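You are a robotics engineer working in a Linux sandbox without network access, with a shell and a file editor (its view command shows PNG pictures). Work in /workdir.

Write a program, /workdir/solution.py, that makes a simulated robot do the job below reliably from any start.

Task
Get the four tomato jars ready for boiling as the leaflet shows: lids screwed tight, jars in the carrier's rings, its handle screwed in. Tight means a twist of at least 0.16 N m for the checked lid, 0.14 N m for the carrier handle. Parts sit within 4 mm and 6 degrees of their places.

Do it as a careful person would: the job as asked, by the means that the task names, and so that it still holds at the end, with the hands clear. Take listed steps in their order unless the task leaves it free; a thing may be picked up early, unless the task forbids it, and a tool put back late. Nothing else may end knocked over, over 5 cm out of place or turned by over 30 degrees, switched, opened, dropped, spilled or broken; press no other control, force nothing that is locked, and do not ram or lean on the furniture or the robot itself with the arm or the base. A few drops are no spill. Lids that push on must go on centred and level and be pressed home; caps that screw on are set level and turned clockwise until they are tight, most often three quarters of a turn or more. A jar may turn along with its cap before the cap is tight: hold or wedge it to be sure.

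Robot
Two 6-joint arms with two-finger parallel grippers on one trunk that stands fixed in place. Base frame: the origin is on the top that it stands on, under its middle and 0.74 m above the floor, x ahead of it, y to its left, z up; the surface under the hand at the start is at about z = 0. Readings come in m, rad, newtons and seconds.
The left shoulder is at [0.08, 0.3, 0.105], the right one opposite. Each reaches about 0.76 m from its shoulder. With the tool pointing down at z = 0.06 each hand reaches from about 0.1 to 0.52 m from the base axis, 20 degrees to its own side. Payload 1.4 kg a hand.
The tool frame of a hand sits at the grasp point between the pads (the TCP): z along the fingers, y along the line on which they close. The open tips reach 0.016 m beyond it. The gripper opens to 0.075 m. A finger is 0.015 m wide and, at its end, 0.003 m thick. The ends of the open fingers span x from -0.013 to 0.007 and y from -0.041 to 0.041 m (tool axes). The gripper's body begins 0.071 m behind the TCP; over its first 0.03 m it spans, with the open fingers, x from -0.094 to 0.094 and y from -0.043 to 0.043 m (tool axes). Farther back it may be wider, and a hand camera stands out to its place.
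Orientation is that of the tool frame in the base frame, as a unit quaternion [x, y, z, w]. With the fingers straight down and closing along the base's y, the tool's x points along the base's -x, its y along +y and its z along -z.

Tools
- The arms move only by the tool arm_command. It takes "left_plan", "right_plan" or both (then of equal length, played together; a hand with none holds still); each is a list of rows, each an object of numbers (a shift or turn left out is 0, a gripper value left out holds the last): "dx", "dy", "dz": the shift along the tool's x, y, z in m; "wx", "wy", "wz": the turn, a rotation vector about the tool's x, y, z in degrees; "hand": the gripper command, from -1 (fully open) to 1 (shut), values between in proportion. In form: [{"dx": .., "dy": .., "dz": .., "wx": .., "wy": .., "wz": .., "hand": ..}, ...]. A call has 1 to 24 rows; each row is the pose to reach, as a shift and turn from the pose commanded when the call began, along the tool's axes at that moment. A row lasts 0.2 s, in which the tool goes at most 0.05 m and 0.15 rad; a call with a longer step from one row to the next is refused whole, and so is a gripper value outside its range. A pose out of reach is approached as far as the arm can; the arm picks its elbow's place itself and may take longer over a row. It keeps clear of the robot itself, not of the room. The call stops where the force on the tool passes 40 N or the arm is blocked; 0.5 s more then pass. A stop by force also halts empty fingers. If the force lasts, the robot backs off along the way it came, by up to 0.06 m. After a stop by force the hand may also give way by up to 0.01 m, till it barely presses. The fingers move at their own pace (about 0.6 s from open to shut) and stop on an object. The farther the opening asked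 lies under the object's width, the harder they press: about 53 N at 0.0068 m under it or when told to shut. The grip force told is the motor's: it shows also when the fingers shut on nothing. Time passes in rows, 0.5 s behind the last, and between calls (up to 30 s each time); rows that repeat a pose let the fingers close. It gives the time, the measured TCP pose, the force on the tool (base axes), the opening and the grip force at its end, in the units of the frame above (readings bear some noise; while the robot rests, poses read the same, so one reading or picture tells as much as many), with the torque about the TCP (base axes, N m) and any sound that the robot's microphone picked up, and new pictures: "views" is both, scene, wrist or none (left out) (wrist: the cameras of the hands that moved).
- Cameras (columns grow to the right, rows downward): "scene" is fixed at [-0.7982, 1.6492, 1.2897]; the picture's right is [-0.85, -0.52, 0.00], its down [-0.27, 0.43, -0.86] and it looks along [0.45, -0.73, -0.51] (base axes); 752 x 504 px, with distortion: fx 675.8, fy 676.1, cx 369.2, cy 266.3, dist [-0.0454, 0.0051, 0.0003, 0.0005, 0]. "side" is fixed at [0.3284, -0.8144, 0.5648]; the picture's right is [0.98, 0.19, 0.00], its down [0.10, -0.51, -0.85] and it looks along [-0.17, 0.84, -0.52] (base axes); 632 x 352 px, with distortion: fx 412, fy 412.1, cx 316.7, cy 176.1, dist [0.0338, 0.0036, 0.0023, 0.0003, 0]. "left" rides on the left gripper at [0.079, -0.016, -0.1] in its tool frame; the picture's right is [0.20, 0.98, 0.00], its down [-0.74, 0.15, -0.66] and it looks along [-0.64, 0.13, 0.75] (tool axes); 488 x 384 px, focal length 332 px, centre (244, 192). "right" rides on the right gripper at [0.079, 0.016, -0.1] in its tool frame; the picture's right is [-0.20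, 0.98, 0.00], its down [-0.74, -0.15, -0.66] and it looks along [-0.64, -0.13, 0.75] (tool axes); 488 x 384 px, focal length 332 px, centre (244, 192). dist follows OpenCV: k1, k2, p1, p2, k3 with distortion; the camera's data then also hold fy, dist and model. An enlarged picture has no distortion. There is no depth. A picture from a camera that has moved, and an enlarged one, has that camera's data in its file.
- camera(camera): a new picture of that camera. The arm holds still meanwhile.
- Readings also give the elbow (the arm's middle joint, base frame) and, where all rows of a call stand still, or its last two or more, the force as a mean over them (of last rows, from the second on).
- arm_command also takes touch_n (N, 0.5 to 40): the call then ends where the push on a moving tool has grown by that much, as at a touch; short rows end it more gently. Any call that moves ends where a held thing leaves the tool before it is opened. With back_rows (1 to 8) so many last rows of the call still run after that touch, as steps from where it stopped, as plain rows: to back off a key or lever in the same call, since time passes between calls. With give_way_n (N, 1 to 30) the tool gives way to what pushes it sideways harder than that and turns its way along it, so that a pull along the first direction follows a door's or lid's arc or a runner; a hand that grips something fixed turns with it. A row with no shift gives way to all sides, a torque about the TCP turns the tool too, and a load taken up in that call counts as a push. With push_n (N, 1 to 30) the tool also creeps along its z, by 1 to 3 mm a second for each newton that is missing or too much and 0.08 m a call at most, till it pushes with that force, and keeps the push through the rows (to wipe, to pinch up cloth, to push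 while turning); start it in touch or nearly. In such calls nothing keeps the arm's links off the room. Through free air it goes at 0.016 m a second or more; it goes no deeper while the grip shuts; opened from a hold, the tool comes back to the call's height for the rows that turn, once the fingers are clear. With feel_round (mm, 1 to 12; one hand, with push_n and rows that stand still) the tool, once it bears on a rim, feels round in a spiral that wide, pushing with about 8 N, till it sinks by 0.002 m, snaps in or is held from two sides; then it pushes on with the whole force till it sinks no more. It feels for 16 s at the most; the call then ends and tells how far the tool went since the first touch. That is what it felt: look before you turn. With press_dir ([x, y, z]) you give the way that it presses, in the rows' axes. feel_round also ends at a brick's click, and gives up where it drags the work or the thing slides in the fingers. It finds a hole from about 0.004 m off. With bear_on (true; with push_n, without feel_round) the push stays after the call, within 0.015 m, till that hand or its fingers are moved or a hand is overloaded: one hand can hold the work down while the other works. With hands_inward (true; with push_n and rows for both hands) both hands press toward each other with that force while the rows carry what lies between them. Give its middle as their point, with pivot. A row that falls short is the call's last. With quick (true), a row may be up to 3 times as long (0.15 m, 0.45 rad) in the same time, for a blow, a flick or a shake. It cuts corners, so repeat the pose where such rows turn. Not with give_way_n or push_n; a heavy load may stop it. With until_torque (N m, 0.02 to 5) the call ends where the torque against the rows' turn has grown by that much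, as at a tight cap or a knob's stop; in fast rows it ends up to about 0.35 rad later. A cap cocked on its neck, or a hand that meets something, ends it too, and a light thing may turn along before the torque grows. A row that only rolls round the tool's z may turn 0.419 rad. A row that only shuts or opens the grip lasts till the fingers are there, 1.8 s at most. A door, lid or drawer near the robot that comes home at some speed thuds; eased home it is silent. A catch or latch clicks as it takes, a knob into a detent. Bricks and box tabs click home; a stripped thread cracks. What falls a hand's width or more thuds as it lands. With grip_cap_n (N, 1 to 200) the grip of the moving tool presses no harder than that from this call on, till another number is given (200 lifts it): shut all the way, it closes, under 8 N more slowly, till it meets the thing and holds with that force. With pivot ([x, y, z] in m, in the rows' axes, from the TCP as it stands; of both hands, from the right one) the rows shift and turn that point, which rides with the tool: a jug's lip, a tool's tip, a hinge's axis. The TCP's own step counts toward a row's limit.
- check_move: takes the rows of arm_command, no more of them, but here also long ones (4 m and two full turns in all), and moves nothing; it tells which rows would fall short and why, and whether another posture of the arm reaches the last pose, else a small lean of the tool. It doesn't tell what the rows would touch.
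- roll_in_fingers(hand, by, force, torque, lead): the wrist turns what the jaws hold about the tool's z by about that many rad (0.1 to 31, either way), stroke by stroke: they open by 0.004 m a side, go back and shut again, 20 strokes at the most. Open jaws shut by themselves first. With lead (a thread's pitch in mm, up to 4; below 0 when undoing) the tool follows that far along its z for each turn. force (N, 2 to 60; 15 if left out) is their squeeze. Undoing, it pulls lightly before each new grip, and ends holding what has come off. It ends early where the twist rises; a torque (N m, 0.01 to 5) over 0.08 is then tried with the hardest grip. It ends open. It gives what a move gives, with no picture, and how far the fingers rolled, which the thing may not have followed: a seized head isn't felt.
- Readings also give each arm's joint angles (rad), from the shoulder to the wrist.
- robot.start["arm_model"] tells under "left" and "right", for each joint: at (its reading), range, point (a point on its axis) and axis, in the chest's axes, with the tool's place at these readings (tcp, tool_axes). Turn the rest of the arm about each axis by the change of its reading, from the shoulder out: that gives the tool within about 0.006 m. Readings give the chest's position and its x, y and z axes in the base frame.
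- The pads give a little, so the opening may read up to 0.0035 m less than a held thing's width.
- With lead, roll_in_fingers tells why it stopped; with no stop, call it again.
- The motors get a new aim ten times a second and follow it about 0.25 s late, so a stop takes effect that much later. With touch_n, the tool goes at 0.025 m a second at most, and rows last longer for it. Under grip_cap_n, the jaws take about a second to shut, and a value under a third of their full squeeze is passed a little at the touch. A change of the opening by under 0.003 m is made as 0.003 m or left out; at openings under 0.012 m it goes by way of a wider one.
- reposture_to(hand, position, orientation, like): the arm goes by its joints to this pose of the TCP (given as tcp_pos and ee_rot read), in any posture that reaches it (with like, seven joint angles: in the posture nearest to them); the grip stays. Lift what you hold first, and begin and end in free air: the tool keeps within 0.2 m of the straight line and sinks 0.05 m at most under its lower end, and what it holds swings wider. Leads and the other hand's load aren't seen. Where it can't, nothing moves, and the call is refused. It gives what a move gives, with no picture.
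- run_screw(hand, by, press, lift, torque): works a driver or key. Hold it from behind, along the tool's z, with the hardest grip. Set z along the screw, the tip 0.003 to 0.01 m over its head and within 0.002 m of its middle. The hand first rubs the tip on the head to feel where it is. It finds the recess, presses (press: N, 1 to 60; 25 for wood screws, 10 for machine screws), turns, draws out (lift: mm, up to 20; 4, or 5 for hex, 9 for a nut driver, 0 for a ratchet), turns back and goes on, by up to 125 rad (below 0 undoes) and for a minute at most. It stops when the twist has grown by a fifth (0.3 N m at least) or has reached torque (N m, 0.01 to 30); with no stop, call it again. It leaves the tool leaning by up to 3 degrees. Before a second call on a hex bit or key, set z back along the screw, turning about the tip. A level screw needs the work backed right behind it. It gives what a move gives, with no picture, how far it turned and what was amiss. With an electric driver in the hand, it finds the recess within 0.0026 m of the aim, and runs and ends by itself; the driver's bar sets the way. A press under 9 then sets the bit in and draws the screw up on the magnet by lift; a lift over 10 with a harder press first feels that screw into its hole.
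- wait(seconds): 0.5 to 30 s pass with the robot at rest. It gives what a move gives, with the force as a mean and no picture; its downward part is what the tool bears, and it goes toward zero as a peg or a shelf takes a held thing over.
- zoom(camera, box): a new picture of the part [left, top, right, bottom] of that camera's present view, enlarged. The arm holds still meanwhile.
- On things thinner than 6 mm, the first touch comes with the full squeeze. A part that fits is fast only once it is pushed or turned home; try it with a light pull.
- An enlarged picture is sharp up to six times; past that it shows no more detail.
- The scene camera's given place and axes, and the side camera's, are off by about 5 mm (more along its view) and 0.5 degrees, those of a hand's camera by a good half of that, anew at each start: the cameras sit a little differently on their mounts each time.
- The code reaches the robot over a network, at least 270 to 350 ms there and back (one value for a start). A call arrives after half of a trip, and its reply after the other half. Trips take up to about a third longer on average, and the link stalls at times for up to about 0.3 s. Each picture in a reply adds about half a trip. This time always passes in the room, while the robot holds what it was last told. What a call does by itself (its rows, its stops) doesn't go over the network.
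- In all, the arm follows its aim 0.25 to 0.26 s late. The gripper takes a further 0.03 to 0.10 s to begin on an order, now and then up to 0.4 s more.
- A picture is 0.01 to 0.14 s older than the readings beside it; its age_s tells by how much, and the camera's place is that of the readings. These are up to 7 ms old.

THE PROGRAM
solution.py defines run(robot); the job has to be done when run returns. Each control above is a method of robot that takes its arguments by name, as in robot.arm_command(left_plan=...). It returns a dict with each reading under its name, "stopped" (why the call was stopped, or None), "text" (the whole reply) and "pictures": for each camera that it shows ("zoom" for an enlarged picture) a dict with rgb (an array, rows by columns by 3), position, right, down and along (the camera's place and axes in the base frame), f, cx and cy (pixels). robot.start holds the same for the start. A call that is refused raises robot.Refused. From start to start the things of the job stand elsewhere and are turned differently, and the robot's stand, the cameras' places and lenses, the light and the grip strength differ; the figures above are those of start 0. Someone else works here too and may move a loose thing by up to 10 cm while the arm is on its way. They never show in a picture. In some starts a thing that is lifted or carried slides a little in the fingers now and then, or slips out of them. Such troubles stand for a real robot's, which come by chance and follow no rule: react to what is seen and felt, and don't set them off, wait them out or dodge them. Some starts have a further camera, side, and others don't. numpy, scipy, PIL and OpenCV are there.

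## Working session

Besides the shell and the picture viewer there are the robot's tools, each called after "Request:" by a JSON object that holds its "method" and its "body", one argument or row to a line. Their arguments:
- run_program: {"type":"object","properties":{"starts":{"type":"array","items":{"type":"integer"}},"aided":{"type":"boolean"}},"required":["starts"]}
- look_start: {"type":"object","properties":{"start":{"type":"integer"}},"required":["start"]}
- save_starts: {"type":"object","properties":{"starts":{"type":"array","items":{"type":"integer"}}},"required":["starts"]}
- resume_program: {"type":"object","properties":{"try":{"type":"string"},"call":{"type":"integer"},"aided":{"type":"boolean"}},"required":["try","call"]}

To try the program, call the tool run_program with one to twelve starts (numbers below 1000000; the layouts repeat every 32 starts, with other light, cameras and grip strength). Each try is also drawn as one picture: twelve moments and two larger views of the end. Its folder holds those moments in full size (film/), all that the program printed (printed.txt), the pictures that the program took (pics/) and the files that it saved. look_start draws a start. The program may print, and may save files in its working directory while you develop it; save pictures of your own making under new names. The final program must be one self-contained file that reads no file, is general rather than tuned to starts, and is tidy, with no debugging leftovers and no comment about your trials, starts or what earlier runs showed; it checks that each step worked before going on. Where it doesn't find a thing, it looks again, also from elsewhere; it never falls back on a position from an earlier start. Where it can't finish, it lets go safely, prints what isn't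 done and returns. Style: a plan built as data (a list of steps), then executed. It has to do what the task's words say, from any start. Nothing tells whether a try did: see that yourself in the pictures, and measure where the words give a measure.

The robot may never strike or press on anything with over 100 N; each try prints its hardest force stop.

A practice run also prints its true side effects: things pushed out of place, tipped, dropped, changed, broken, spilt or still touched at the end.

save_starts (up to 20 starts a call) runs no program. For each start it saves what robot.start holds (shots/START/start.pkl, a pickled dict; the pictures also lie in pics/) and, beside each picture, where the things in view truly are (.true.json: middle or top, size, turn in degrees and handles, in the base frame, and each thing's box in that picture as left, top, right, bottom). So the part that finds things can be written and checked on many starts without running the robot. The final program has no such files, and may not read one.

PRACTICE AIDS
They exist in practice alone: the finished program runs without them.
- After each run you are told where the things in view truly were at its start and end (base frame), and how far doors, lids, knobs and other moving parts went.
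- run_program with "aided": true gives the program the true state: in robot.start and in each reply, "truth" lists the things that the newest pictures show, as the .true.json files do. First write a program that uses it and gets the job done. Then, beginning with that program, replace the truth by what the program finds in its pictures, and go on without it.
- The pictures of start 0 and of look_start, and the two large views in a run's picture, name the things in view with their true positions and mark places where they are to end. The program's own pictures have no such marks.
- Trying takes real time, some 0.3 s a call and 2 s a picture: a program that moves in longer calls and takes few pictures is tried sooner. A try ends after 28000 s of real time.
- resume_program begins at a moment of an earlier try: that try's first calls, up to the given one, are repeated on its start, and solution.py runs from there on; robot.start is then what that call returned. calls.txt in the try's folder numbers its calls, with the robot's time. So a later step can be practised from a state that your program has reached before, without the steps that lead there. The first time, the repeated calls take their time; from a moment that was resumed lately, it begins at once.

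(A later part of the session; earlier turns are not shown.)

```bash
cd /workdir && cat src/a_geom.py src/b_space.py src/c_arm.py
```

```text
import contextlib
import copy
import itertools

import cv2
import numpy as np
from scipy import ndimage
from scipy.optimize import least_squares
from scipy.spatial import cKDTree
from scipy.spatial.transform import Rotation

# ---------------------------------------------------------------------------
# The parts (m)
# ---------------------------------------------------------------------------

JAR_R, JAR_H = 0.028, 0.082
LID_R, LID_H = 0.027, 0.012
HANDLE_L, KNOB_R, KNOB_L, SOCKET_R, SOCKET_L, ROD_R = 0.138, 0.0155, 0.028, 0.012, 0.018, 0.005
PLATE_R, PLATE_H, RING_R, RING_TOP = 0.092, 0.009, 0.033, 0.031
BOARD_H, BOARD_HALF, PEG_AT = 0.010, np.array([0.13, 0.10]), 0.086
TRIVET_H, TRIVET_HALF = 0.022, 0.083
RINGS = 0.0403 * np.array([[1, 1, 0], [-1, 1, 0], [-1, -1, 0], [1, -1, 0]])
HOLES = np.array([ring + [r * np.cos(a), r * np.sin(a), PLATE_H] for ring in RINGS
                  for r, a in [(0, 0)] + [(0.017, k * np.pi / 3) for k in range(6)]])

# ---------------------------------------------------------------------------
# Poses: 4 x 4 matrices, singly or in stacks
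# ---------------------------------------------------------------------------

X, Y, Z = np.eye(3)
inv = np.linalg.inv
rad = np.radians
CIRCLE = np.array([[np.cos(a), np.sin(a), 0] for a in np.arange(48) * np.pi / 24])


def norm(v):
    return np.linalg.norm(v, axis=-1)


def unit(v):
    return v / np.maximum(norm(v), 1e-12)[..., None]


def angle(a, b):
    return np.arccos(np.clip((unit(a) * unit(b)).sum(-1), -1, 1))


def rot(axis, a):
    """Rotation matrices about the coordinate axis 0, 1 or 2."""
    a = np.asarray(a, float)
    i, j = (axis + 1) % 3, (axis + 2) % 3
    R = np.zeros(a.shape + (3, 3))
    R[..., axis, axis] = 1
    R[..., i, i] = R[..., j, j] = np.cos(a)
    R[..., j, i] = np.sin(a)
    R[..., i, j] = -R[..., j, i]
    return R


def pose(p=(0, 0, 0), R=np.eye(3)):
    p, R = np.asarray(p, float), np.asarray(R, float)
    T = np.zeros(np.broadcast_shapes(p.shape[:-1], R.shape[:-2]) + (4, 4))
    T[..., :3, :3], T[..., :3, 3], T[..., 3, 3] = R, p, 1
    return T


def turn(axis, a):
    return pose(R=rot(axis, a))


def twist(x):
    """The pose with shift x[:3] and rotation vector x[3:]."""
    return pose(x[..., :3], Rotation.from_rotvec(x[..., 3:]).as_matrix())


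def untwist(T):
    return np.concatenate([T[..., :3, 3], Rotation.from_matrix(T[..., :3, :3]).as_rotvec()], -1)


def apply(T, points):
    return points @ np.swapaxes(T[..., :3, :3], -1, -2) + (T[..., None, :3, 3] if T.ndim > 2 else T[:3, 3])


def frame(p, axis):
    """A pose at p with its z along the axis and its y level."""
    z = unit(np.asarray(axis, float))
    y = unit(np.cross(Z, z)) if abs(z[2]) < 0.999999 else Y
    return pose(p, np.column_stack([np.cross(y, z), y, z]))


def raised(T, by):
    return pose(by * Z) @ T


def backed(T, by):
    return T @ pose(-by * Z)


def between(A, B, step, step_turn=0.1):
    """Poses on the straight way from A (left out) to B."""
    d = untwist(inv(A) @ B)
    n = int(max(1, np.ceil(norm(d[:3]) / step - 1e-6), np.ceil(norm(d[3:]) / step_turn - 1e-6)))
    return A @ twist(np.arange(1, n + 1)[:, None] / n * d)


def grid(*axes):
    """All combinations of the given values, one array for each axis."""
    return [a.ravel() for a in np.meshgrid(*axes, indexing="ij")]


# ---------------------------------------------------------------------------
# Arm kinematics
# ---------------------------------------------------------------------------

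SIDE = {"left": 1.0, "right": -1.0}
OTHER = {"left": "right", "right": "left"}
Q_MIN = np.array([-2.583, -1.536, 0.035, -1.536, 0.035, -2.059])
Q_MAX = np.array([3.019, 2.059, 3.054, 1.536, 3.107, 2.059])
UPPER_ARM, FOREARM, WRIST = 0.264, np.array([-0.06, 0, 0.245]), 0.074
WRIST_TO_TCP = np.array([0.044, 0, 0.1662])
OPENING, TIP = 0.075, 0.016


def foot(hand):
    return np.array([0.06, SIDE[hand] * 0.3, 0.105])


def links(hand, q):
    """Places of shoulder, elbow, both wrist joints and TCP, and the six links' axes."""
    s, q = SIDE[hand], np.asarray(q, float)
    R = [rot(2, -s * q[..., 0])]
    for axis, a in [(1, q[..., 1]), (1, q[..., 2]), (1, q[..., 3]),
                    (0, s * (np.pi / 2 - q[..., 4])), (2, -s * q[..., 5])]:
        R.append(R[-1] @ rot(axis, a))
    P = [foot(hand) + R[0] @ (0.02 * X)]
    for k, arm in [(1, UPPER_ARM * Z), (2, FOREARM), (3, WRIST * Z), (5, WRIST_TO_TCP)]:
        P.append(P[-1] + R[k] @ arm)
    return P, R


def forward(hand, q):
    P, R = links(hand, q)
    return pose(P[-1], R[-1])


def inverse(hand, T):
    """Joint angles for tool poses, and how far each stays from a limit (below 0: out of reach)."""
    s, R = SIDE[hand], T[..., :3, :3]
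    w = T[..., :3, 3] - R @ WRIST_TO_TCP - foot(hand)
    swing, out = np.arctan2(w[..., 1], w[..., 0]), norm(w[..., :2])
    R = rot(2, -swing) @ R
    pitch = np.arctan2(R[..., 0, 2], R[..., 2, 2])
    yaw = -np.arcsin(np.clip(R[..., 1, 2], -1, 1))
    R = rot(0, -yaw) @ rot(1, -pitch) @ R
    roll = np.arctan2(R[..., 1, 0], R[..., 0, 0])
    r, h = out - 0.02 - WRIST * np.sin(pitch), w[..., 2] - WRIST * np.cos(pitch)
    a, b = UPPER_ARM, norm(FOREARM)
    bend = np.arccos(np.clip((r * r + h * h - a * a - b * b) / (2 * a * b), -1, 1))
    shoulder = np.arctan2(r, h) - np.arctan2(b * np.sin(bend), a + b * np.cos(bend))
    elbow = bend - np.arctan2(FOREARM[0], FOREARM[2])
    wrist = (pitch - shoulder - elbow + np.pi) % (2 * np.pi) - np.pi
    q = np.stack([-s * swing, shoulder, elbow, wrist, np.pi / 2 - s * yaw, -s * roll], -1)
    slack = np.minimum(q - Q_MIN, Q_MAX - q).min(-1)
    return q, np.minimum.reduce([slack, bend - 0.25, 4 * (out - 0.06), 1.3 - np.abs(yaw)])


def jacobian(hand, q):
    """How the tool shifts and turns with each joint, and the TCP."""
    P, R = links(hand, q)
    s = SIDE[hand]
    axes = np.stack([-s * R[0][..., 2], R[1][..., 1], R[2][..., 1], R[3][..., 1], -s * R[4][..., 0], -s * R[5][..., 2]], -2)
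    levers = P[4][..., None, :] - np.stack([P[0] - 0.02 * R[0][..., 0], P[0], P[1], P[2], P[3], P[3]], -2)
    return np.swapaxes(np.concatenate([np.cross(axes, levers), axes], -1), -1, -2), P[4]


def gravity_torque(hand, q, load=0.0):
    """Rough torques (N m) that the arm's weight and a load (kg) put on the joints."""
    P, R = links(hand, q)
    s = SIDE[hand]
    masses = [(1, 1.0, (P[0] + P[1]) / 2), (2, 0.9, (P[1] + P[2]) / 2), (3, 0.45, (P[2] + P[3]) / 2),
              (5, 0.7, P[3] + R[5] @ [0.005, 0, 0.07]), (5, load, P[4])]
    joints = [(1, P[0], R[1][..., 1]), (2, P[1], R[2][..., 1]), (3, P[2], R[3][..., 1]),
              (4, P[3], -s * R[4][..., 0]), (5, P[3], -s * R[5][..., 2])]
    torque = np.zeros(np.shape(q))
    for j, at, axis in joints:
        moment = sum(m * (c - at) for k, m, c in masses if k >= j)
        torque[..., j] = 9.81 * (moment[..., 0] * axis[..., 1] - moment[..., 1] * axis[..., 0])
    return torque
from a_geom import *  # DEV
# ---------------------------------------------------------------------------
# Free space: the robot as spheres, the things round it as distance functions
# ---------------------------------------------------------------------------

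FINGER = np.array([(x, z, r) for z, r, xs in [
    (0.014, 0.002, (0.005, -0.003, -0.011)),
    (0.002, 0.003, (0.004, -0.009, -0.022)),
    (-0.012, 0.0045, (0.003, -0.016, -0.035)),
    (-0.028, 0.0065, (0.001, -0.015, -0.032, -0.050)),
    (-0.045, 0.009, (-0.001, -0.022, -0.045, -0.066)),
    (-0.060, 0.012, (-0.003, -0.024, -0.045, -0.066, -0.085))] for x in xs])
PALM = np.array([(x, y, -0.081, 0.017) for x in (-0.08, -0.056, -0.032, -0.008) for y in (-0.032, 0, 0.032)]
                + [(-0.044, 0, z, 0.032) for z in (-0.11, -0.14, -0.17)]
                + [(-0.083, 0, -0.1, 0.019), (0.087, -0.017, -0.109, 0.019), (0.06, -0.013, -0.114, 0.008),
                   (0.035, -0.01, -0.117, 0.008), (0.01, -0.007, -0.12, 0.008)])
NOTHING = np.zeros((0, 4))


def hand_spheres(hand, width):
    """Rows of x, y, z and radius in the tool frame; the fingers come first."""
    x, z, r = FINGER.T
    fingers = [np.column_stack([x, s * (width / 2 + r), z, r]) for s in (1, -1)]
    return np.vstack(fingers + [PALM * [1, SIDE[hand], 1, 1]])


def arm_spheres(hand, q):
    """Centres and radii for wrist, forearm and upper arm."""
    P, R = links(hand, q)
    parts = [(P[3] + R[3] @ [-0.055, 0, 0], 0.044), (P[2] + R[3] @ [0, 0.015, 0], 0.042),
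             (P[2] + R[3] @ [0, -0.015, 0], 0.042), (P[1] + R[2] @ [-0.03, 0, 0.02], 0.05)]
    parts += [(P[1] + R[2] @ [-0.06, 0, z], 0.036) for z in (0.06, 0.11, 0.16, 0.2)]
    parts += [(P[0] + R[1] @ (z * Z), 0.04) for z in (0.06, 0.11, 0.16, 0.21)] + [(P[1], 0.05)]
    return np.stack([c for c, _ in parts], -2), np.array([r for _, r in parts])


def cylinder(T, radius, low, high):
    """Distance to a cylinder along the z of T, from low to high."""
    def distance(points):
        p = (points - T[:3, 3]) @ T[:3, :3]
        a = np.hypot(p[..., 0], p[..., 1]) - radius
        b = np.abs(p[..., 2] - (low + high) / 2) - (high - low) / 2
        return np.hypot(np.maximum(a, 0), np.maximum(b, 0)) + np.minimum(np.maximum(a, b), 0)
    return distance


def box(T, low, high):
    low, high = np.array(low), np.array(high)

    def distance(points):
        d = np.abs((points - T[:3, 3]) @ T[:3, :3] - (low + high) / 2) - (high - low) / 2
        return norm(np.maximum(d, 0)) + np.minimum(d.max(-1), 0)
    return distance


def balls(spheres):
    """Distance to spheres (rows of x, y, z, radius), up to 0.09 m."""
    sizes = np.ceil(spheres[:, 3] / 0.017)
    trees = [(cKDTree(spheres[sizes == size, :3]), np.r_[spheres[sizes == size, 3], 0]) for size in np.unique(sizes)]

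    def distance(points):
        nearest = [(tree.query(points, distance_upper_bound=0.13), radii) for tree, radii in trees]
        return np.minimum(np.minimum.reduce([gap - radii[k] for (gap, k), radii in nearest]), 0.09)
    return distance


def level(height):
    return lambda points: points[..., 2] - height


MAST = [cylinder(pose(), 0.052, 0, 0.09), cylinder(frame(0.06 * Z, [-0.28, 0, 1]), 0.04, 0, 1.0)]


class Space:
    """Where one arm may be, with a given opening and load, among given shapes."""

    def __init__(self, arm, shapes, width=OPENING, load=NOTHING):
        self.arm, self.hand, self.shapes = arm, arm.hand, shapes
        hand = hand_spheres(arm.hand, width)
        hand[2 * len(FINGER):, 3] += 0.004
        self.tool = np.vstack([hand, load])

    def clearance(self, q):
        """The least distance to the shapes and to the arm's own foot and upper arm."""
        q = np.atleast_2d(q)
        if len(q) > 1500:
            return np.concatenate([self.clearance(part) for part in np.array_split(q, len(q) // 1000 + 1)])
        P, R = links(self.hand, q)
        arm, arm_radii = arm_spheres(self.hand, q)
        centres = np.concatenate([apply(pose(P[4], R[5]), self.tool[:, :3]), arm], 1)
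        radii = np.r_[self.tool[:, 3], arm_radii + 0.004]
        least = np.minimum.reduce([(shape(centres) - radii).min(-1) for shape in self.shapes])
        n = len(self.tool) + 3
        p = (centres[:, :n] - P[0][:, None]) @ R[0]
        base = cylinder(pose([-0.02, 0, -0.105]), 0.037, 0, 0.07)(p)
        shoulder = cylinder(turn(0, np.pi / 2), 0.036, -0.042, 0.042)(p)
        upper = cylinder(pose(), 0.034, 0, UPPER_ARM)((centres[:, :n] - P[0][:, None]) @ R[1])
        return np.minimum(least, (np.minimum.reduce([base, shoulder, upper]) - radii[:n]).min(-1) - 0.003)

    def rate(self, T, slack=0.03):
        """Joint angles and clearance for a stack of tool poses; -1 where out of reach."""
        q, spare = self.arm.reach(T)
        clear = np.full(len(T), -1.0)
        if (spare > slack).any():
            clear[spare > slack] = self.clearance(q[spare > slack])
        return q, clear

    def route(self, start, goal, margin, rng):
        """Corners of a way in joint space that keeps the margin, less only close to its ends."""
        ends = np.array([start, goal])
        tight = np.minimum(self.clearance(ends) - 0.003, margin)
        slack = min(self.arm.reach(forward(self.hand, ends))[1].min(), 0.02) - 0.01
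        reach = np.array([0.4, 0.4, 0.35, 0.25, 0.2, 0.1])

        def free(a, b):
            q = a + (b - a) * np.linspace(0, 1, int(np.abs(b - a) @ reach / 0.015) + 2)[:, None]
            need = np.minimum(margin, (tight + 0.1 * np.abs(q[:, None] - ends) @ reach).min(1))
            if (self.clearance(q[::-4]) < need[::-4]).any():
                return False
            again, spare = self.arm.reach(forward(self.hand, q))
            return np.abs(again - q).max() < 1e-3 and spare.min() > slack and (self.clearance(q) >= need).all()

        def shortened(way):
            corners = [way[0]]
            while len(way) > 1:
                way = way[next(k for k in range(len(way) - 1, 0, -1) if k == 1 or free(way[0], way[k])):]
                corners.append(way[0])
            return corners

        if free(start, goal):
            return [start, goal]
        # Two trees of ways grow from the ends, by steps that tend upward and into open space, until they meet.
        trees = [[start]], [[goal]]
        for k in range(600):
            tree, other = trees[k % 2], trees[1 - k % 2]
            way = tree[int(len(tree) * rng.uniform() ** 0.7)]
            steps = rng.normal([0, -0.8, 0, 0.2, 0, 0], 1, (8, 6)) * rng.choice([0.04, 0.1, 0.25])
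            options = np.clip(way[-1] + steps, Q_MIN + 0.05, Q_MAX - 0.04)
            q = options[np.minimum(self.clearance(options), margin + 0.01).argmax()]
            if free(way[-1], q):
                tree.append(way + [q])
                for far in (other[0], min(other, key=lambda far: np.abs(far[-1] - q) @ reach)):
                    if free(q, far[-1]):
                        return shortened((way + [q] + far[::-1])[::-1 if k % 2 else 1])
        return None
from b_space import *  # DEV
# ---------------------------------------------------------------------------
# An arm with its camera. Poses are true ones; the arm's errors are taken out here.
# ---------------------------------------------------------------------------

# Joint offsets (6), joint give for each N m (6), camera mount (6), shift and turn of the work space (6).
ERROR_MEAN = np.r_[np.zeros(6), rad([0, 0.06, 0.13, 0.45, 1.0, 0.8]), np.zeros(12)]
ERROR_SPREAD = np.r_[rad([0.5, 0.5, 0.5, 4, 2, 2.5]), rad([1e-3, 0.04, 0.07, 0.2, 0.3, 0.3]),
                     0.003, 0.003, 0.003, rad([0.3, 0.3, 0.3]), 0.02, 0.007, 0.004, rad([0.4, 1.0, 0.4])]
HOME = np.array([0, 0.433, 1.27, 1.44, 1.566, 0])
FELL_SHORT = "out of reach"


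class Trouble(Exception):
    """A step did not work out."""


def camera_pose(picture):
    axes = np.column_stack([picture["right"], picture["down"], picture["along"]])
    return pose(picture["position"], Rotation.from_matrix(axes).as_matrix())


class View:
    """A picture from a hand's camera."""

    def __init__(self, arm, picture):
        self.arm, self.load, self.width = arm, arm.load, arm.width
        self.rgb, self.f = picture["rgb"], picture["f"]
        self.free = None
        self.centre = np.array([picture["cx"], picture["cy"]]) - 0.5
        self.q = inverse(arm.hand, camera_pose(picture) @ inv(arm.given_mount))[0]
        self.refresh()

    def refresh(self):
        self.tool = self.arm.true_pose(self.q, self.load)
        self.T = self.tool @ self.arm.mount

    def project(self, points, T=None):
        T = self.T if T is None else T
        p = (points - T[:3, 3]) @ T[:3, :3]
        return p[..., :2] / np.maximum(p[..., 2:], 1e-3) * self.f + self.centre

    def rays(self, pixels):
        p = (np.asarray(pixels, float) - self.centre) / self.f
        return unit(np.concatenate([p, np.ones(p.shape[:-1] + (1,))], -1) @ self.T[:3, :3].T)

    def on_level(self, pixels, height):
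        rays = self.rays(pixels)
        return self.T[:3, 3] + rays * (height - self.T[2, 3]) / np.minimum(rays[..., 2:], -1e-3)

    def open_area(self):
        """The pixels that the hand itself leaves free."""
        hidden = np.zeros(self.rgb.shape[:2], np.uint8)
        n = len(FINGER)
        for part in np.split(hand_spheres(self.arm.hand, self.width)[:2 * n + 12], [n, 2 * n]):
            hull = np.vstack([part[:, :3] + (part[:, 3:] + 0.001) * d for d in np.r_[np.eye(3), -np.eye(3)]])
            hull = hull[apply(inv(self.arm.mount), hull)[:, 2] > 0.01]
            pixels = self.project(hull, self.arm.mount).astype(np.int32)
            cv2.fillConvexPoly(hidden, cv2.convexHull(pixels), 1)
        return hidden == 0

    def hide(self, spheres):
        """Mark what is left free by the hand and by these spheres (rows of x, y, z, radius)."""
        self.free = self.open_area().astype(np.uint8) * 255
        for *centre, radius in spheres:
            way = np.array(centre) - self.T[:3, 3]
            if angle(way, self.T[:3, 2]) + np.arcsin(min(radius / norm(way), 1)) < 1.45:
                rim = apply(frame(centre, way), radius * CIRCLE[::4] / np.sqrt(1 - (radius / norm(way)) ** 2))
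                cv2.fillConvexPoly(self.free, self.project(rim).astype(np.int32), 0)


class Arm:
    def __init__(self, robot, hand):
        self.robot, self.hand = robot, hand
        self.errors = ERROR_MEAN.copy()
        self.held, self.white = None, np.ones(3)
        self.take_readings(robot.start)
        self.aim = self.read
        self.trim = np.zeros(6)
        self.lens = robot.start["pictures"][hand]
        self.given_mount = inv(self.read) @ camera_pose(self.lens)

    def take_readings(self, reply):
        def get(name):
            return np.array(reply[f"{self.hand}_{name}"])
        self.read = pose(get("tcp_pos"), Rotation.from_quat(get("ee_rot")).as_matrix())
        self.force, self.torque = get("force"), get("torque")
        self.width, self.grip_force = float(get("width")), float(get("grip_force"))

    def joint_error(self, q, load, errors):
        J, tcp = jacobian(self.hand, q)
        drift = np.concatenate([errors[18:21] + np.cross(errors[21:], tcp - [0.4, 0.3 * SIDE[self.hand], 0.13]),
                                np.broadcast_to(errors[21:], tcp.shape)], -1)
        Jt = np.swapaxes(J, -1, -2)
        dq = (Jt @ np.linalg.solve(J @ Jt + 1e-5 * np.eye(6), drift[..., None]))[..., 0]
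        dq = dq * 0.15 / np.maximum(np.abs(dq).max(-1, keepdims=True), 0.15)
        return errors[:6] + errors[6:12] * gravity_torque(self.hand, q, load) + dq

    def true_pose(self, q, load, errors=None):
        return forward(self.hand, q + self.joint_error(q, load, self.errors if errors is None else errors))

    @property
    def load(self):
        return self.held.thing.kind.weight if self.held else 0.0

    @property
    def mount(self):
        return self.given_mount @ twist(self.errors[12:18])

    @property
    def T(self):
        return self.true_pose(inverse(self.hand, self.read)[0], self.load)

    @property
    def q(self):
        return inverse(self.hand, self.T)[0]

    def read_joints(self, q, rounds=5):
        """What the joints read when they truly are at q."""
        read = q
        for _ in range(rounds):
            read = q - self.joint_error(read, self.load, self.errors)
        return read

    def reach(self, T):
        """True joint angles for tool poses, and how far they and their readings stay from a limit."""
        q, slack = inverse(self.hand, T)
        near = slack > 0
        if near.any():
            read = self.read_joints(q[near], 2)
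            slack[near] = np.minimum(slack[near], np.minimum(read - Q_MIN, Q_MAX - read).min(-1))
        return q, slack

    def send(self, aims, grip=None, **options):
        """Play rows to the given motor aims; returns why they were stopped, or None."""
        for first in range(0, len(aims), 24):
            part = aims[first:first + 24]
            steps = untwist(inv(self.aim) @ part) * np.r_[np.ones(3), np.full(3, np.degrees(1))]
            rows = [dict(zip(("dx", "dy", "dz", "wx", "wy", "wz"), map(float, step))) for step in steps]
            if grip is not None:
                rows[0]["hand"] = float(grip)
            try:
                self.reply = self.robot.arm_command(**{self.hand + "_plan": rows}, **options)
            except self.robot.Refused as refusal:
                raise Trouble(f"a move was refused: {refusal}")
            self.take_readings(self.reply)
            stopped = self.reply["stopped"] or (FELL_SHORT if FELL_SHORT in self.reply["text"] else None)
            self.aim = part[-1]
            if stopped or "push_n" in options:
                self.aim, self.trim = self.read, np.zeros(6)
            if self.held and self.width < self.held.grip.width - 0.006:
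                name, self.held = self.held.thing.kind.name, None
                raise Trouble(f"the {name} slipped out of the fingers")
            if stopped:
                return stopped
        return None

    def play(self, poses, **options):
        """Go through true poses, one a row."""
        aims = forward(self.hand, np.clip(self.read_joints(inverse(self.hand, poses)[0]) + self.trim, Q_MIN, Q_MAX))
        return self.send(np.concatenate([between(self.aim, aims[0], 0.048, 0.145), aims[1:]]), **options)

    def glide(self, T, step=0.02, **options):
        return self.play(between(self.T, T, step), **options)

    def follow(self, way, step=0.04, grip=None):
        """Go along the corners of a way in joint space, starting and ending gently; tells whether it got there."""
        q = np.vstack([np.linspace(a, b, 40) for a, b in zip(way, way[1:])])
        moves = untwist(inv(forward(self.hand, q[:-1])) @ forward(self.hand, q[1:]))
        rows = np.maximum.reduce([norm(moves[:, :3]) / step, norm(moves[:, 3:]) / 0.135,
                                  np.abs(np.diff(q, axis=0)).max(1) / 0.2])
        along = np.r_[0, np.cumsum(rows)]
        marks = np.r_[np.linspace(0.5, along[-1] - 0.4, int(np.ceil(along[-1])) + 1) if along[-1] > 1 else [], along[-1]]
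        poses = forward(self.hand, np.column_stack([np.interp(marks, along, column) for column in q.T]))
        self.trim = np.zeros(6)
        stopped = self.play(poses, grip=grip)
        if stopped and stopped != FELL_SHORT:
            raise Trouble(f"the {self.hand} arm was stopped on its way: {stopped}")
        self.aim = self.aim @ twist(0.4 * untwist(inv(self.aim) @ self.read))
        return np.abs(self.q - way[-1]).max() < 0.15

    def settle(self, T, within=0.0008, tries=3):
        """Make up for sag and friction until the readings say that the tool is at T."""
        for _ in range(tries):
            off = untwist(inv(self.T) @ T)
            if norm(off[:3]) < within and norm(off[3:]) < 12 * within:
                return
            now = inverse(self.hand, self.read)[0]
            self.trim = np.clip(inverse(self.hand, self.aim)[0] - now, -0.1, 0.1)
            if self.play(T[None]) not in (None, FELL_SHORT):
                raise Trouble(f"the {self.hand} arm met something")

    def feel_toward(self, T, touch=8):
        """Go slowly to T; tells whether something was met. A stop counts when it comes twice at one place."""
        for k in range(5):
            before = self.T
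            if not self.glide(T, 0.005, touch_n=touch):
                return False
            if k and norm((self.T - before)[:3, 3]) < 0.004:
                break
        return True

    def set_grip(self, width, **options):
        self.send(self.aim[None], grip=1 - 2 * width / OPENING, **options)

    def look(self, at=None, radius=0.0):
        """A picture; enlarged round a point if one is given."""
        if at is not None:
            p = apply(inv(self.T @ self.mount), at)
            full = self.lens
            size = np.array(full["rgb"].shape[1::-1])
            half = size / 2 * max(2 * radius * full["f"] / p[2] / size[1], 1 / 5)
            if p[2] > 0 and half[0] < 0.45 * size[0]:
                mid = np.clip(p[:2] / p[2] * full["f"] + [full["cx"], full["cy"]], half, size - half)
                corners = [int(v) for v in np.r_[mid - half, mid + half]]
                return View(self, self.robot.zoom(camera=self.hand, box=corners)["pictures"]["zoom"])
        return View(self, self.robot.camera(camera=self.hand)["pictures"][self.hand])
```

```bash
cd /workdir && cat src/d_calib.py src/e_see.py
```

```text
from c_arm import *  # DEV
# ---------------------------------------------------------------------------
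# The carrier's drain holes: they place the carrier and calibrate the arms
# ---------------------------------------------------------------------------


def sample(image, pixels, border=0):
    """The picture's values at a 2-d array of pixel positions."""
    pixels = np.clip(pixels, -9, 9999).astype(np.float32)
    return cv2.remap(image, pixels[..., 0], pixels[..., 1], cv2.INTER_LINEAR, borderValue=(border,) * 4)


def chart(centre, half, cell, height):
    """The points of a level square, as rows (y) of columns (x)."""
    x, y = np.meshgrid(np.arange(-half, half, cell) + centre[0], np.arange(-half, half, cell) + centre[1])
    return np.stack([x, y, np.full_like(x, height)], -1)


def peaks(score, size, least):
    """Rows and columns of the local maxima, the strongest first."""
    top = (score >= cv2.dilate(score, np.ones((size, size), np.uint8))) & (score > least)
    rows, columns = np.nonzero(top)
    order = np.argsort(-score[rows, columns])
    return rows[order], columns[order]


def dark_spots(view, centre, half):
    """Pixels of hole-sized dark spots on a grey ground."""
    cell = 0.0006
    points = chart(centre, half, cell, PLATE_H)
    pixels = view.project(points)
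    flat = sample(view.rgb.astype(np.float32), pixels)
    seen = cv2.erode(sample(view.open_area().astype(np.float32), pixels), np.ones((11, 11))) > 0.99
    light = np.log(flat.mean(-1) + 10)
    soft = cv2.GaussianBlur(light, (0, 0), 1.3)
    around = [np.roll(soft, (round(8.5 * np.sin(a)), round(8.5 * np.cos(a))), (0, 1)) for a in np.arange(12) * np.pi / 6]
    contrast = np.min(around, 0) - cv2.GaussianBlur(light, (0, 0), 2.2)
    ground = cv2.GaussianBlur(flat, (0, 0), 6)
    grey = (ground[..., 0] - ground[..., 2]) < 0.33 * ground[..., 0]
    spots = []
    for row, column in list(zip(*peaks(contrast * (seen & grey), 11, 0.1)))[:80]:
        near = np.s_[row - 8:row + 9, column - 8:column + 9]
        if soft[near].shape == (17, 17):
            depth = np.clip((soft[row, column] + contrast[row, column] - soft[near]) / contrast[row, column] - 0.25, 0, 0.5)
            depth *= norm(np.moveaxis(np.mgrid[-8:9, -8:9], 0, -1)) < 8.3
            if depth.sum() > 15:
                spots.append((points[near] * depth[..., None]).sum((0, 1)) / depth.sum())
    return view.project(np.reshape(spots, (-1, 3)))


class Sighting:
    """The camera's pose in the carrier's frame, as the holes in one picture give it."""

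    def __init__(self, view, camera, weight, holes):
        self.view, self.camera, self.weight, self.holes = view, camera, weight, holes

    def carrier(self, like=None):
        """The carrier's pose; of its two alike turns the one nearer to a given pose."""
        if like is not None and (self.view.T @ inv(self.camera))[:3, 0] @ like[:3, 0] < 0:
            self.camera = turn(2, np.pi) @ self.camera
        return self.view.T @ inv(self.camera)


def laid_flat(T, height=0.0):
    return pose([T[0, 3], T[1, 3], height], rot(2, np.arctan2(T[1, 0], T[0, 0])))


def sight_carrier(view, near, half=0.14, least=13):
    spots = dark_spots(view, near, half)
    if len(spots) < least:
        return None
    flat = view.on_level(spots, PLATE_H)
    flat_tree, pixel_tree = cKDTree(flat), cKDTree(spots)
    guesses = []
    for yaw in rad(np.arange(0, 180, 4)):
        model = HOLES @ rot(2, yaw).T
        middles = (flat[:, None] - model[::7]).reshape(-1, 3)
        votes = np.exp(-(flat_tree.query(middles[:, None] + model, distance_upper_bound=0.012)[0] / 0.005) ** 2).sum(1)
        guesses += [(votes[k], pose(middles[k], rot(2, yaw))) for k in np.argsort(-votes)[:3]]
    scale = view.f / norm(view.T[:3, 3] - flat.mean(0))
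    best = None
    for _, guess in sorted(guesses, key=lambda g: -g[0])[:10]:
        camera, shift = inv(guess) @ view.T, np.zeros(6)
        for tolerance in (0.007, 0.004, 0.002, 0.001):
            gap, match = pixel_tree.query(view.project(HOLES, camera @ twist(shift)))
            used = gap < max(tolerance * scale, 1.0)
            if used.sum() < 0.6 * least:
                break

            def misfit(x):
                pixels = view.project(HOLES[used], camera @ twist(x)) - spots[match[used]]
                return np.r_[pixels.ravel() / np.hypot(0.25, 0.00012 * scale), x / 0.1]
            fit = least_squares(misfit, shift, method="lm")
            shift = fit.x
        else:
            rings = len(set(np.nonzero(used)[0] // 7))
            score = used.sum() - 0.1 * fit.cost
            if used.sum() >= least and rings >= 3 and (best is None or score > best[0]):
                best = score, camera @ twist(shift), fit.jac, used
    if best is None:
        return None
    _, camera, jacobian, used = best
    doubt = inv(jacobian.T @ jacobian) + np.diag(np.r_[np.full(3, 0.0004), np.full(3, rad(0.1))] ** 2)
    sighting = Sighting(view, camera, np.linalg.cholesky(inv(doubt)).T, used)
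    return sighting if angle(sighting.carrier()[:3, 2], Z) < rad(12) else None


def track_carrier(view, carrier):
    """The carrier's pose after a small shift, from the holes of its empty rings; None if they don't show."""
    spots = dark_spots(view, carrier[:3, 3], 0.11)
    if len(spots) < 5:
        return None
    tree = cKDTree(view.on_level(spots, PLATE_H))
    for step in (0.002, 0.0004):
        x, y, arc = grid(*[step * np.arange(-8, 9)] * 3)
        options = carrier @ pose(np.column_stack([x, y, 0 * x]), rot(2, arc / 0.06))
        votes = np.exp(-(tree.query(apply(options, HOLES))[0] / (step + 0.0015)) ** 2).sum(1) - 20 * np.abs(arc)
        carrier = options[votes.argmax()]
    return carrier if votes.max() > 4.5 else None


def calibrate(arms, sightings, carrier):
    """Fit the arms' errors and the carrier's pose to the sightings; those that don't agree are left out."""
    n = len(ERROR_MEAN)
    for sighting in sightings:
        sighting.carrier(carrier)
    sightings = sorted(sightings, key=lambda s: arms.index(s.view.arm))

    def misfit(x):
        C = carrier @ twist(np.r_[x[0], x[1], 0, 0, 0, x[2]])
        parts, priors = [], [x[3:]]
        for arm, z in zip(arms, x[3:].reshape(-1, n)):
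            errors = ERROR_MEAN + ERROR_SPREAD * z
            group = [s for s in sightings if s.view.arm is arm]
            tools = arm.true_pose(np.array([HOME] + [s.view.q for s in group]), 0.0, errors)
            priors.append((tools[0] - forward(arm.hand, HOME))[:3, 3] / 0.002)
            if group:
                off = untwist(inv(C @ np.array([s.camera for s in group])) @ tools[1:] @ arm.given_mount @ twist(errors[12:18]))
                off = np.einsum("nij,nj->ni", np.array([s.weight for s in group]), off)
                parts.append((off / (1 + (norm(off)[:, None] / 6) ** 2) ** 0.25).ravel())
        return np.concatenate(parts + priors)
    x = np.r_[np.zeros(3), *[(arm.errors - ERROR_MEAN) / ERROR_SPREAD for arm in arms]]
    while sightings:
        x = least_squares(misfit, x, method="lm", ftol=1e-4).x
        worst = norm(misfit(x)[:6 * len(sightings)].reshape(-1, 6))
        if worst.max() < 6:
            break
        del sightings[worst.argmax()]
    for arm, z in zip(arms, x[3:].reshape(-1, n)):
        arm.errors = ERROR_MEAN + ERROR_SPREAD * z
    for sighting in sightings:
        sighting.view.refresh()
    return carrier @ twist(np.r_[x[0], x[1], 0, 0, 0, x[2]]), sightings
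from d_calib import *  # DEV
# ---------------------------------------------------------------------------
# Colours
# ---------------------------------------------------------------------------


def ramp(value, zero, one):
    return np.clip((value - zero) / (one - zero), 0, 1)


def white_of(views):
    """A camera's colour cast, from the paper, the steel and the table's wood in its pictures."""
    pixels = np.vstack([view.rgb[::4, ::4].reshape(-1, 3) for view in views]).astype(float)
    pixels = pixels[(pixels.max(1) < 250) & (pixels.min(1) > 25)]
    blue = pixels[:, 2] / pixels.sum(1) * (pixels.min(1) > 110)
    white = np.array([1.04, 1.02, 0.94])
    if (blue > 0.28).sum() > 500:
        white = np.median(pixels[blue > np.percentile(blue[blue > 0.28], 40)], 0)
    r, g, b = (pixels / white).T
    wood = 3 * g - 2 * b - r > 0.05 * (r + g + b)
    if wood.sum() > 500:
        white[1] /= np.clip(np.percentile(((r + b) / (2 * g))[wood], 70), 0.95, 1.05)
    return white / white.mean()


class Tones:
    """How red, how like wood and how dark a view is at given pixels, and whether these are in sight."""

    def __init__(self, view, pixels):
        flat = pixels.reshape(-1, pixels.shape[-2], 2)
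        colour = sample(view.rgb, flat).reshape(pixels.shape[:-1] + (3,)) / view.arm.white.astype(np.float32)
        r, g, b = np.moveaxis(colour, -1, 0)
        total = r + g + b + 25
        self.red, self.wood = (r - 2 * g + b) / total, (3 * g - 2 * b - r) / total
        self.dark = np.log((3 * np.percentile(view.rgb[::16, ::16], 70) + 25) / total)
        self.free = sample(view.free, flat).reshape(total.shape) > 250


def plain(tones):
    return ramp(tones.wood, 0.075, 0.015)


def checked(tones):
    return ramp(tones.wood, 0.13, 0.02)


def tomato(tones):
    return ramp(tones.red, 0.0, 0.4)


def behind_glass(tones):
    return ramp(tones.wood, 0.05, -0.1)


def dark(tones):
    return ramp(tones.dark, 0.5, 1.3)


def black(tones):
    return (ramp(tones.wood, 0.09, 0.03) + dark(tones)) / 2


# ---------------------------------------------------------------------------
# Fitting outlines. A model lists cylinders along z: radius, low, high, colour.
# Without length it is a disc; with low above high, a disc sunk under a rim.
# ---------------------------------------------------------------------------

LID_TOP = [(0.0249, LID_H / 2, LID_H / 2, checked)]
JAR_TOP = [(0.0212, JAR_H / 2, 0.0345, tomato)]
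JAR_SIDE = [(0.024, -0.036, 0.024, behind_glass), (0.021, 0.024, 0.036, behind_glass)]
# Bare steel mirrors the table along its edges, so it looks thinner than it is.
HANDLE_SIDE = [(0.0152, 0.044, 0.068, black), (0.0033, -0.048, 0.040, plain), (0.0098, -0.069, -0.0525, plain)]
KNOB_TOP = [(0.0152, 0.044, 0.068, dark)]


def outline(model, eye):
    """For each cylinder, the points of its outline from the eye, and the outline's direction there."""
    across = np.cross(Z, CIRCLE)
    for k, (radius, low, high, _) in enumerate(model):
        side = CIRCLE @ eye > radius
        if low >= high:
            shown = np.abs(CIRCLE @ eye - radius) * radius * (eye[2] - low) > (low - high) * norm(eye[:2]) ** 2 / 2
            shown &= eye[2] - low > 0.2 * norm(eye)
            yield (radius * CIRCLE + np.where(side, low, high)[:, None] * Z)[shown], across[shown]
            continue
        tops, bottoms = side != (eye[2] > high), side != (eye[2] < low)
        step = 1 if radius > 0.02 else 2
        points = [(radius * CIRCLE[tops] + high * Z)[::step], (radius * CIRCLE[bottoms] + low * Z)[::step]]
        along = [across[tops][::step], across[bottoms][::step]]
        if norm(eye[:2]) > 1.2 * radius:
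            heights = np.arange(low + 0.002, high, 0.004)[:, None] * Z
            for sign in (1, -1):
                a = np.arctan2(eye[1], eye[0]) + sign * np.arccos(radius / norm(eye[:2]))
                points.append(radius * rot(2, a)[:, 0] + heights)
                along.append(np.tile(Z, (len(heights), 1)))
        points, along = np.vstack(points), np.vstack(along)
        shown = np.ones(len(points), bool)
        rays = points[:, None] + unit(eye - points)[:, None] * np.arange(-0.15, 0.15, 0.003)[:, None]
        for other in model[:k] + model[k + 1:]:
            shown &= cylinder(pose(), *other[:3])(rays).min(1) > 0.001
        yield points[shown], along[shown]


def edges(view, model, T, shift, within):
    """Outline points in sight, their outward normals in the picture, how far out the edge lies, and if one does."""
    eye = apply(inv(T), view.T[:3, 3])
    scale = view.f / norm(eye)
    step = max(0.0004 * scale, 0.5)
    half = int(max(within * scale, 1.5) / step + 1)
    offsets = np.arange(-half - 3, half + 3) * step + step / 2
    found = []
    for (points, along), (_, low, high, colour) in zip(outline(model, eye), model):
        if not len(points):
            continue
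        pixels = view.project(apply(T, points))
        ways = unit(view.project(apply(T, points + 1e-4 * along)) - pixels)
        normals = ways[:, ::-1] * [1, -1]
        normals *= np.sign(((pixels - view.project(apply(T, (low + high) / 2 * Z))) * normals).sum(1))[:, None]
        lines = pixels[:, None] + shift[:2] + normals[:, None] * (offsets[:, None] + shift[2])
        tones = Tones(view, lines + ways[:, None] * np.array([-2, 0, 2])[:, None, None, None] * step)
        profile = colour(tones).mean(0)
        drop = ndimage.correlate1d(profile, np.array([2, 3, 3, -3, -3, -2]) / 8, axis=1)[:, 3:-2]
        drop *= ndimage.minimum_filter1d(tones.free.all(0), 6, axis=1)[:, 3:-2]
        at = np.clip((drop * (1 - 0.4 * np.linspace(-1, 1, 2 * half + 1) ** 2)).argmax(1), 1, 2 * half - 1)
        before, peak, after = (drop[np.arange(len(at)), at + k] for k in (-1, 0, 1))
        fine = np.clip((after - before) / np.maximum(4 * peak - 2 * before - 2 * after, 1e-3), -1, 1)
        sight = tones.free[1, :, half:half + 6].all(1)
        found.append([part[sight] for part in (points, normals, (at - half + fine) * step, peak > 0.2)])
    return [np.concatenate(parts) for parts in zip(*found)] or [np.zeros((0, 3)), np.zeros((0, 2)), np.zeros(0), np.zeros(0, bool)]


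def fit_outline(model, guess, views, spread, within=0.012, trust_last=False):
    """The pose whose outline best fits the edges in the views, with a share of fitting points for each view.

    spread is how far the guess may be off: level, in height, in heading (rad) and in slope (rad)."""
    T, shifts = guess, np.zeros((len(views), 3))
    level_axis = np.cross(Z, guess[:3, 2])
    axes = guess[:3, :3] if norm(level_axis) < 0.5 else frame(Z, guess[:3, 2])[:3, :3]
    moves = np.zeros((5, 6))
    moves[:3, :3], moves[3:, 3:] = np.diag(np.array(spread)[[0, 0, 1]]), (axes[:, :2] * spread[2:]).T
    loose = np.reshape([[0.003 * view.f, 0.003 * view.f, 0.35] for view in views], (-1, 3))
    if trust_last:
        loose[-1, :2] *= 0.1
    x = np.zeros(5 + loose.size)

    def posed(x):
        move = x[..., :5] @ moves
        return pose(guess[:3, 3] + move[..., :3], twist(move)[..., :3, :3] @ guess[:3, :3])
    for within in np.maximum(within * np.array([1, 0.7, 0.45, 0.3, 0.2, 0.1, 0.1]), 0.002):
        rows, gaps, doubts, shares = [np.zeros((0, len(x)))], [[]], [[]], []
        nearby = posed(x[:5] + 1e-3 * np.eye(5))
        for k, view in enumerate(views):
            points, normals, gap, hit = edges(view, model, T, shifts[k], within)
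            scale = view.f / norm(view.T[:3, 3] - T[:3, 3])
            shares.append(((hit & (np.abs(gap) < max(0.0012 * scale, 1.0))).sum(), len(hit)))
            change = view.project(apply(nearby, points[hit])) - view.project(apply(T, points[hit]))
            J = np.zeros((hit.sum(), len(x)))
            J[:, :5] = (change * normals[hit]).sum(-1).T / 1e-3
            J[:, 5 + 3 * k:8 + 3 * k] = np.column_stack([normals, np.ones(len(hit))])[hit] * loose[k]
            rows.append(J)
            gaps.append(gap[hit])
            doubts.append(np.full(hit.sum(), np.hypot(0.7, max(0.0005, within / 5) * scale)))
        J, gap, doubt = np.vstack(rows), np.concatenate(gaps), np.concatenate(doubts)
        step = np.zeros(len(x))
        for _ in range(5):
            weight = 1 / (doubt ** 2 + (gap - J @ step) ** 2)
            step = np.linalg.solve(J.T * weight @ J + np.eye(len(x)), J.T @ (weight * gap) - x)
        x += step
        T, shifts = posed(x), x[5:].reshape(-1, 3) * loose
    return T, np.reshape(shares, (-1, 2))
```

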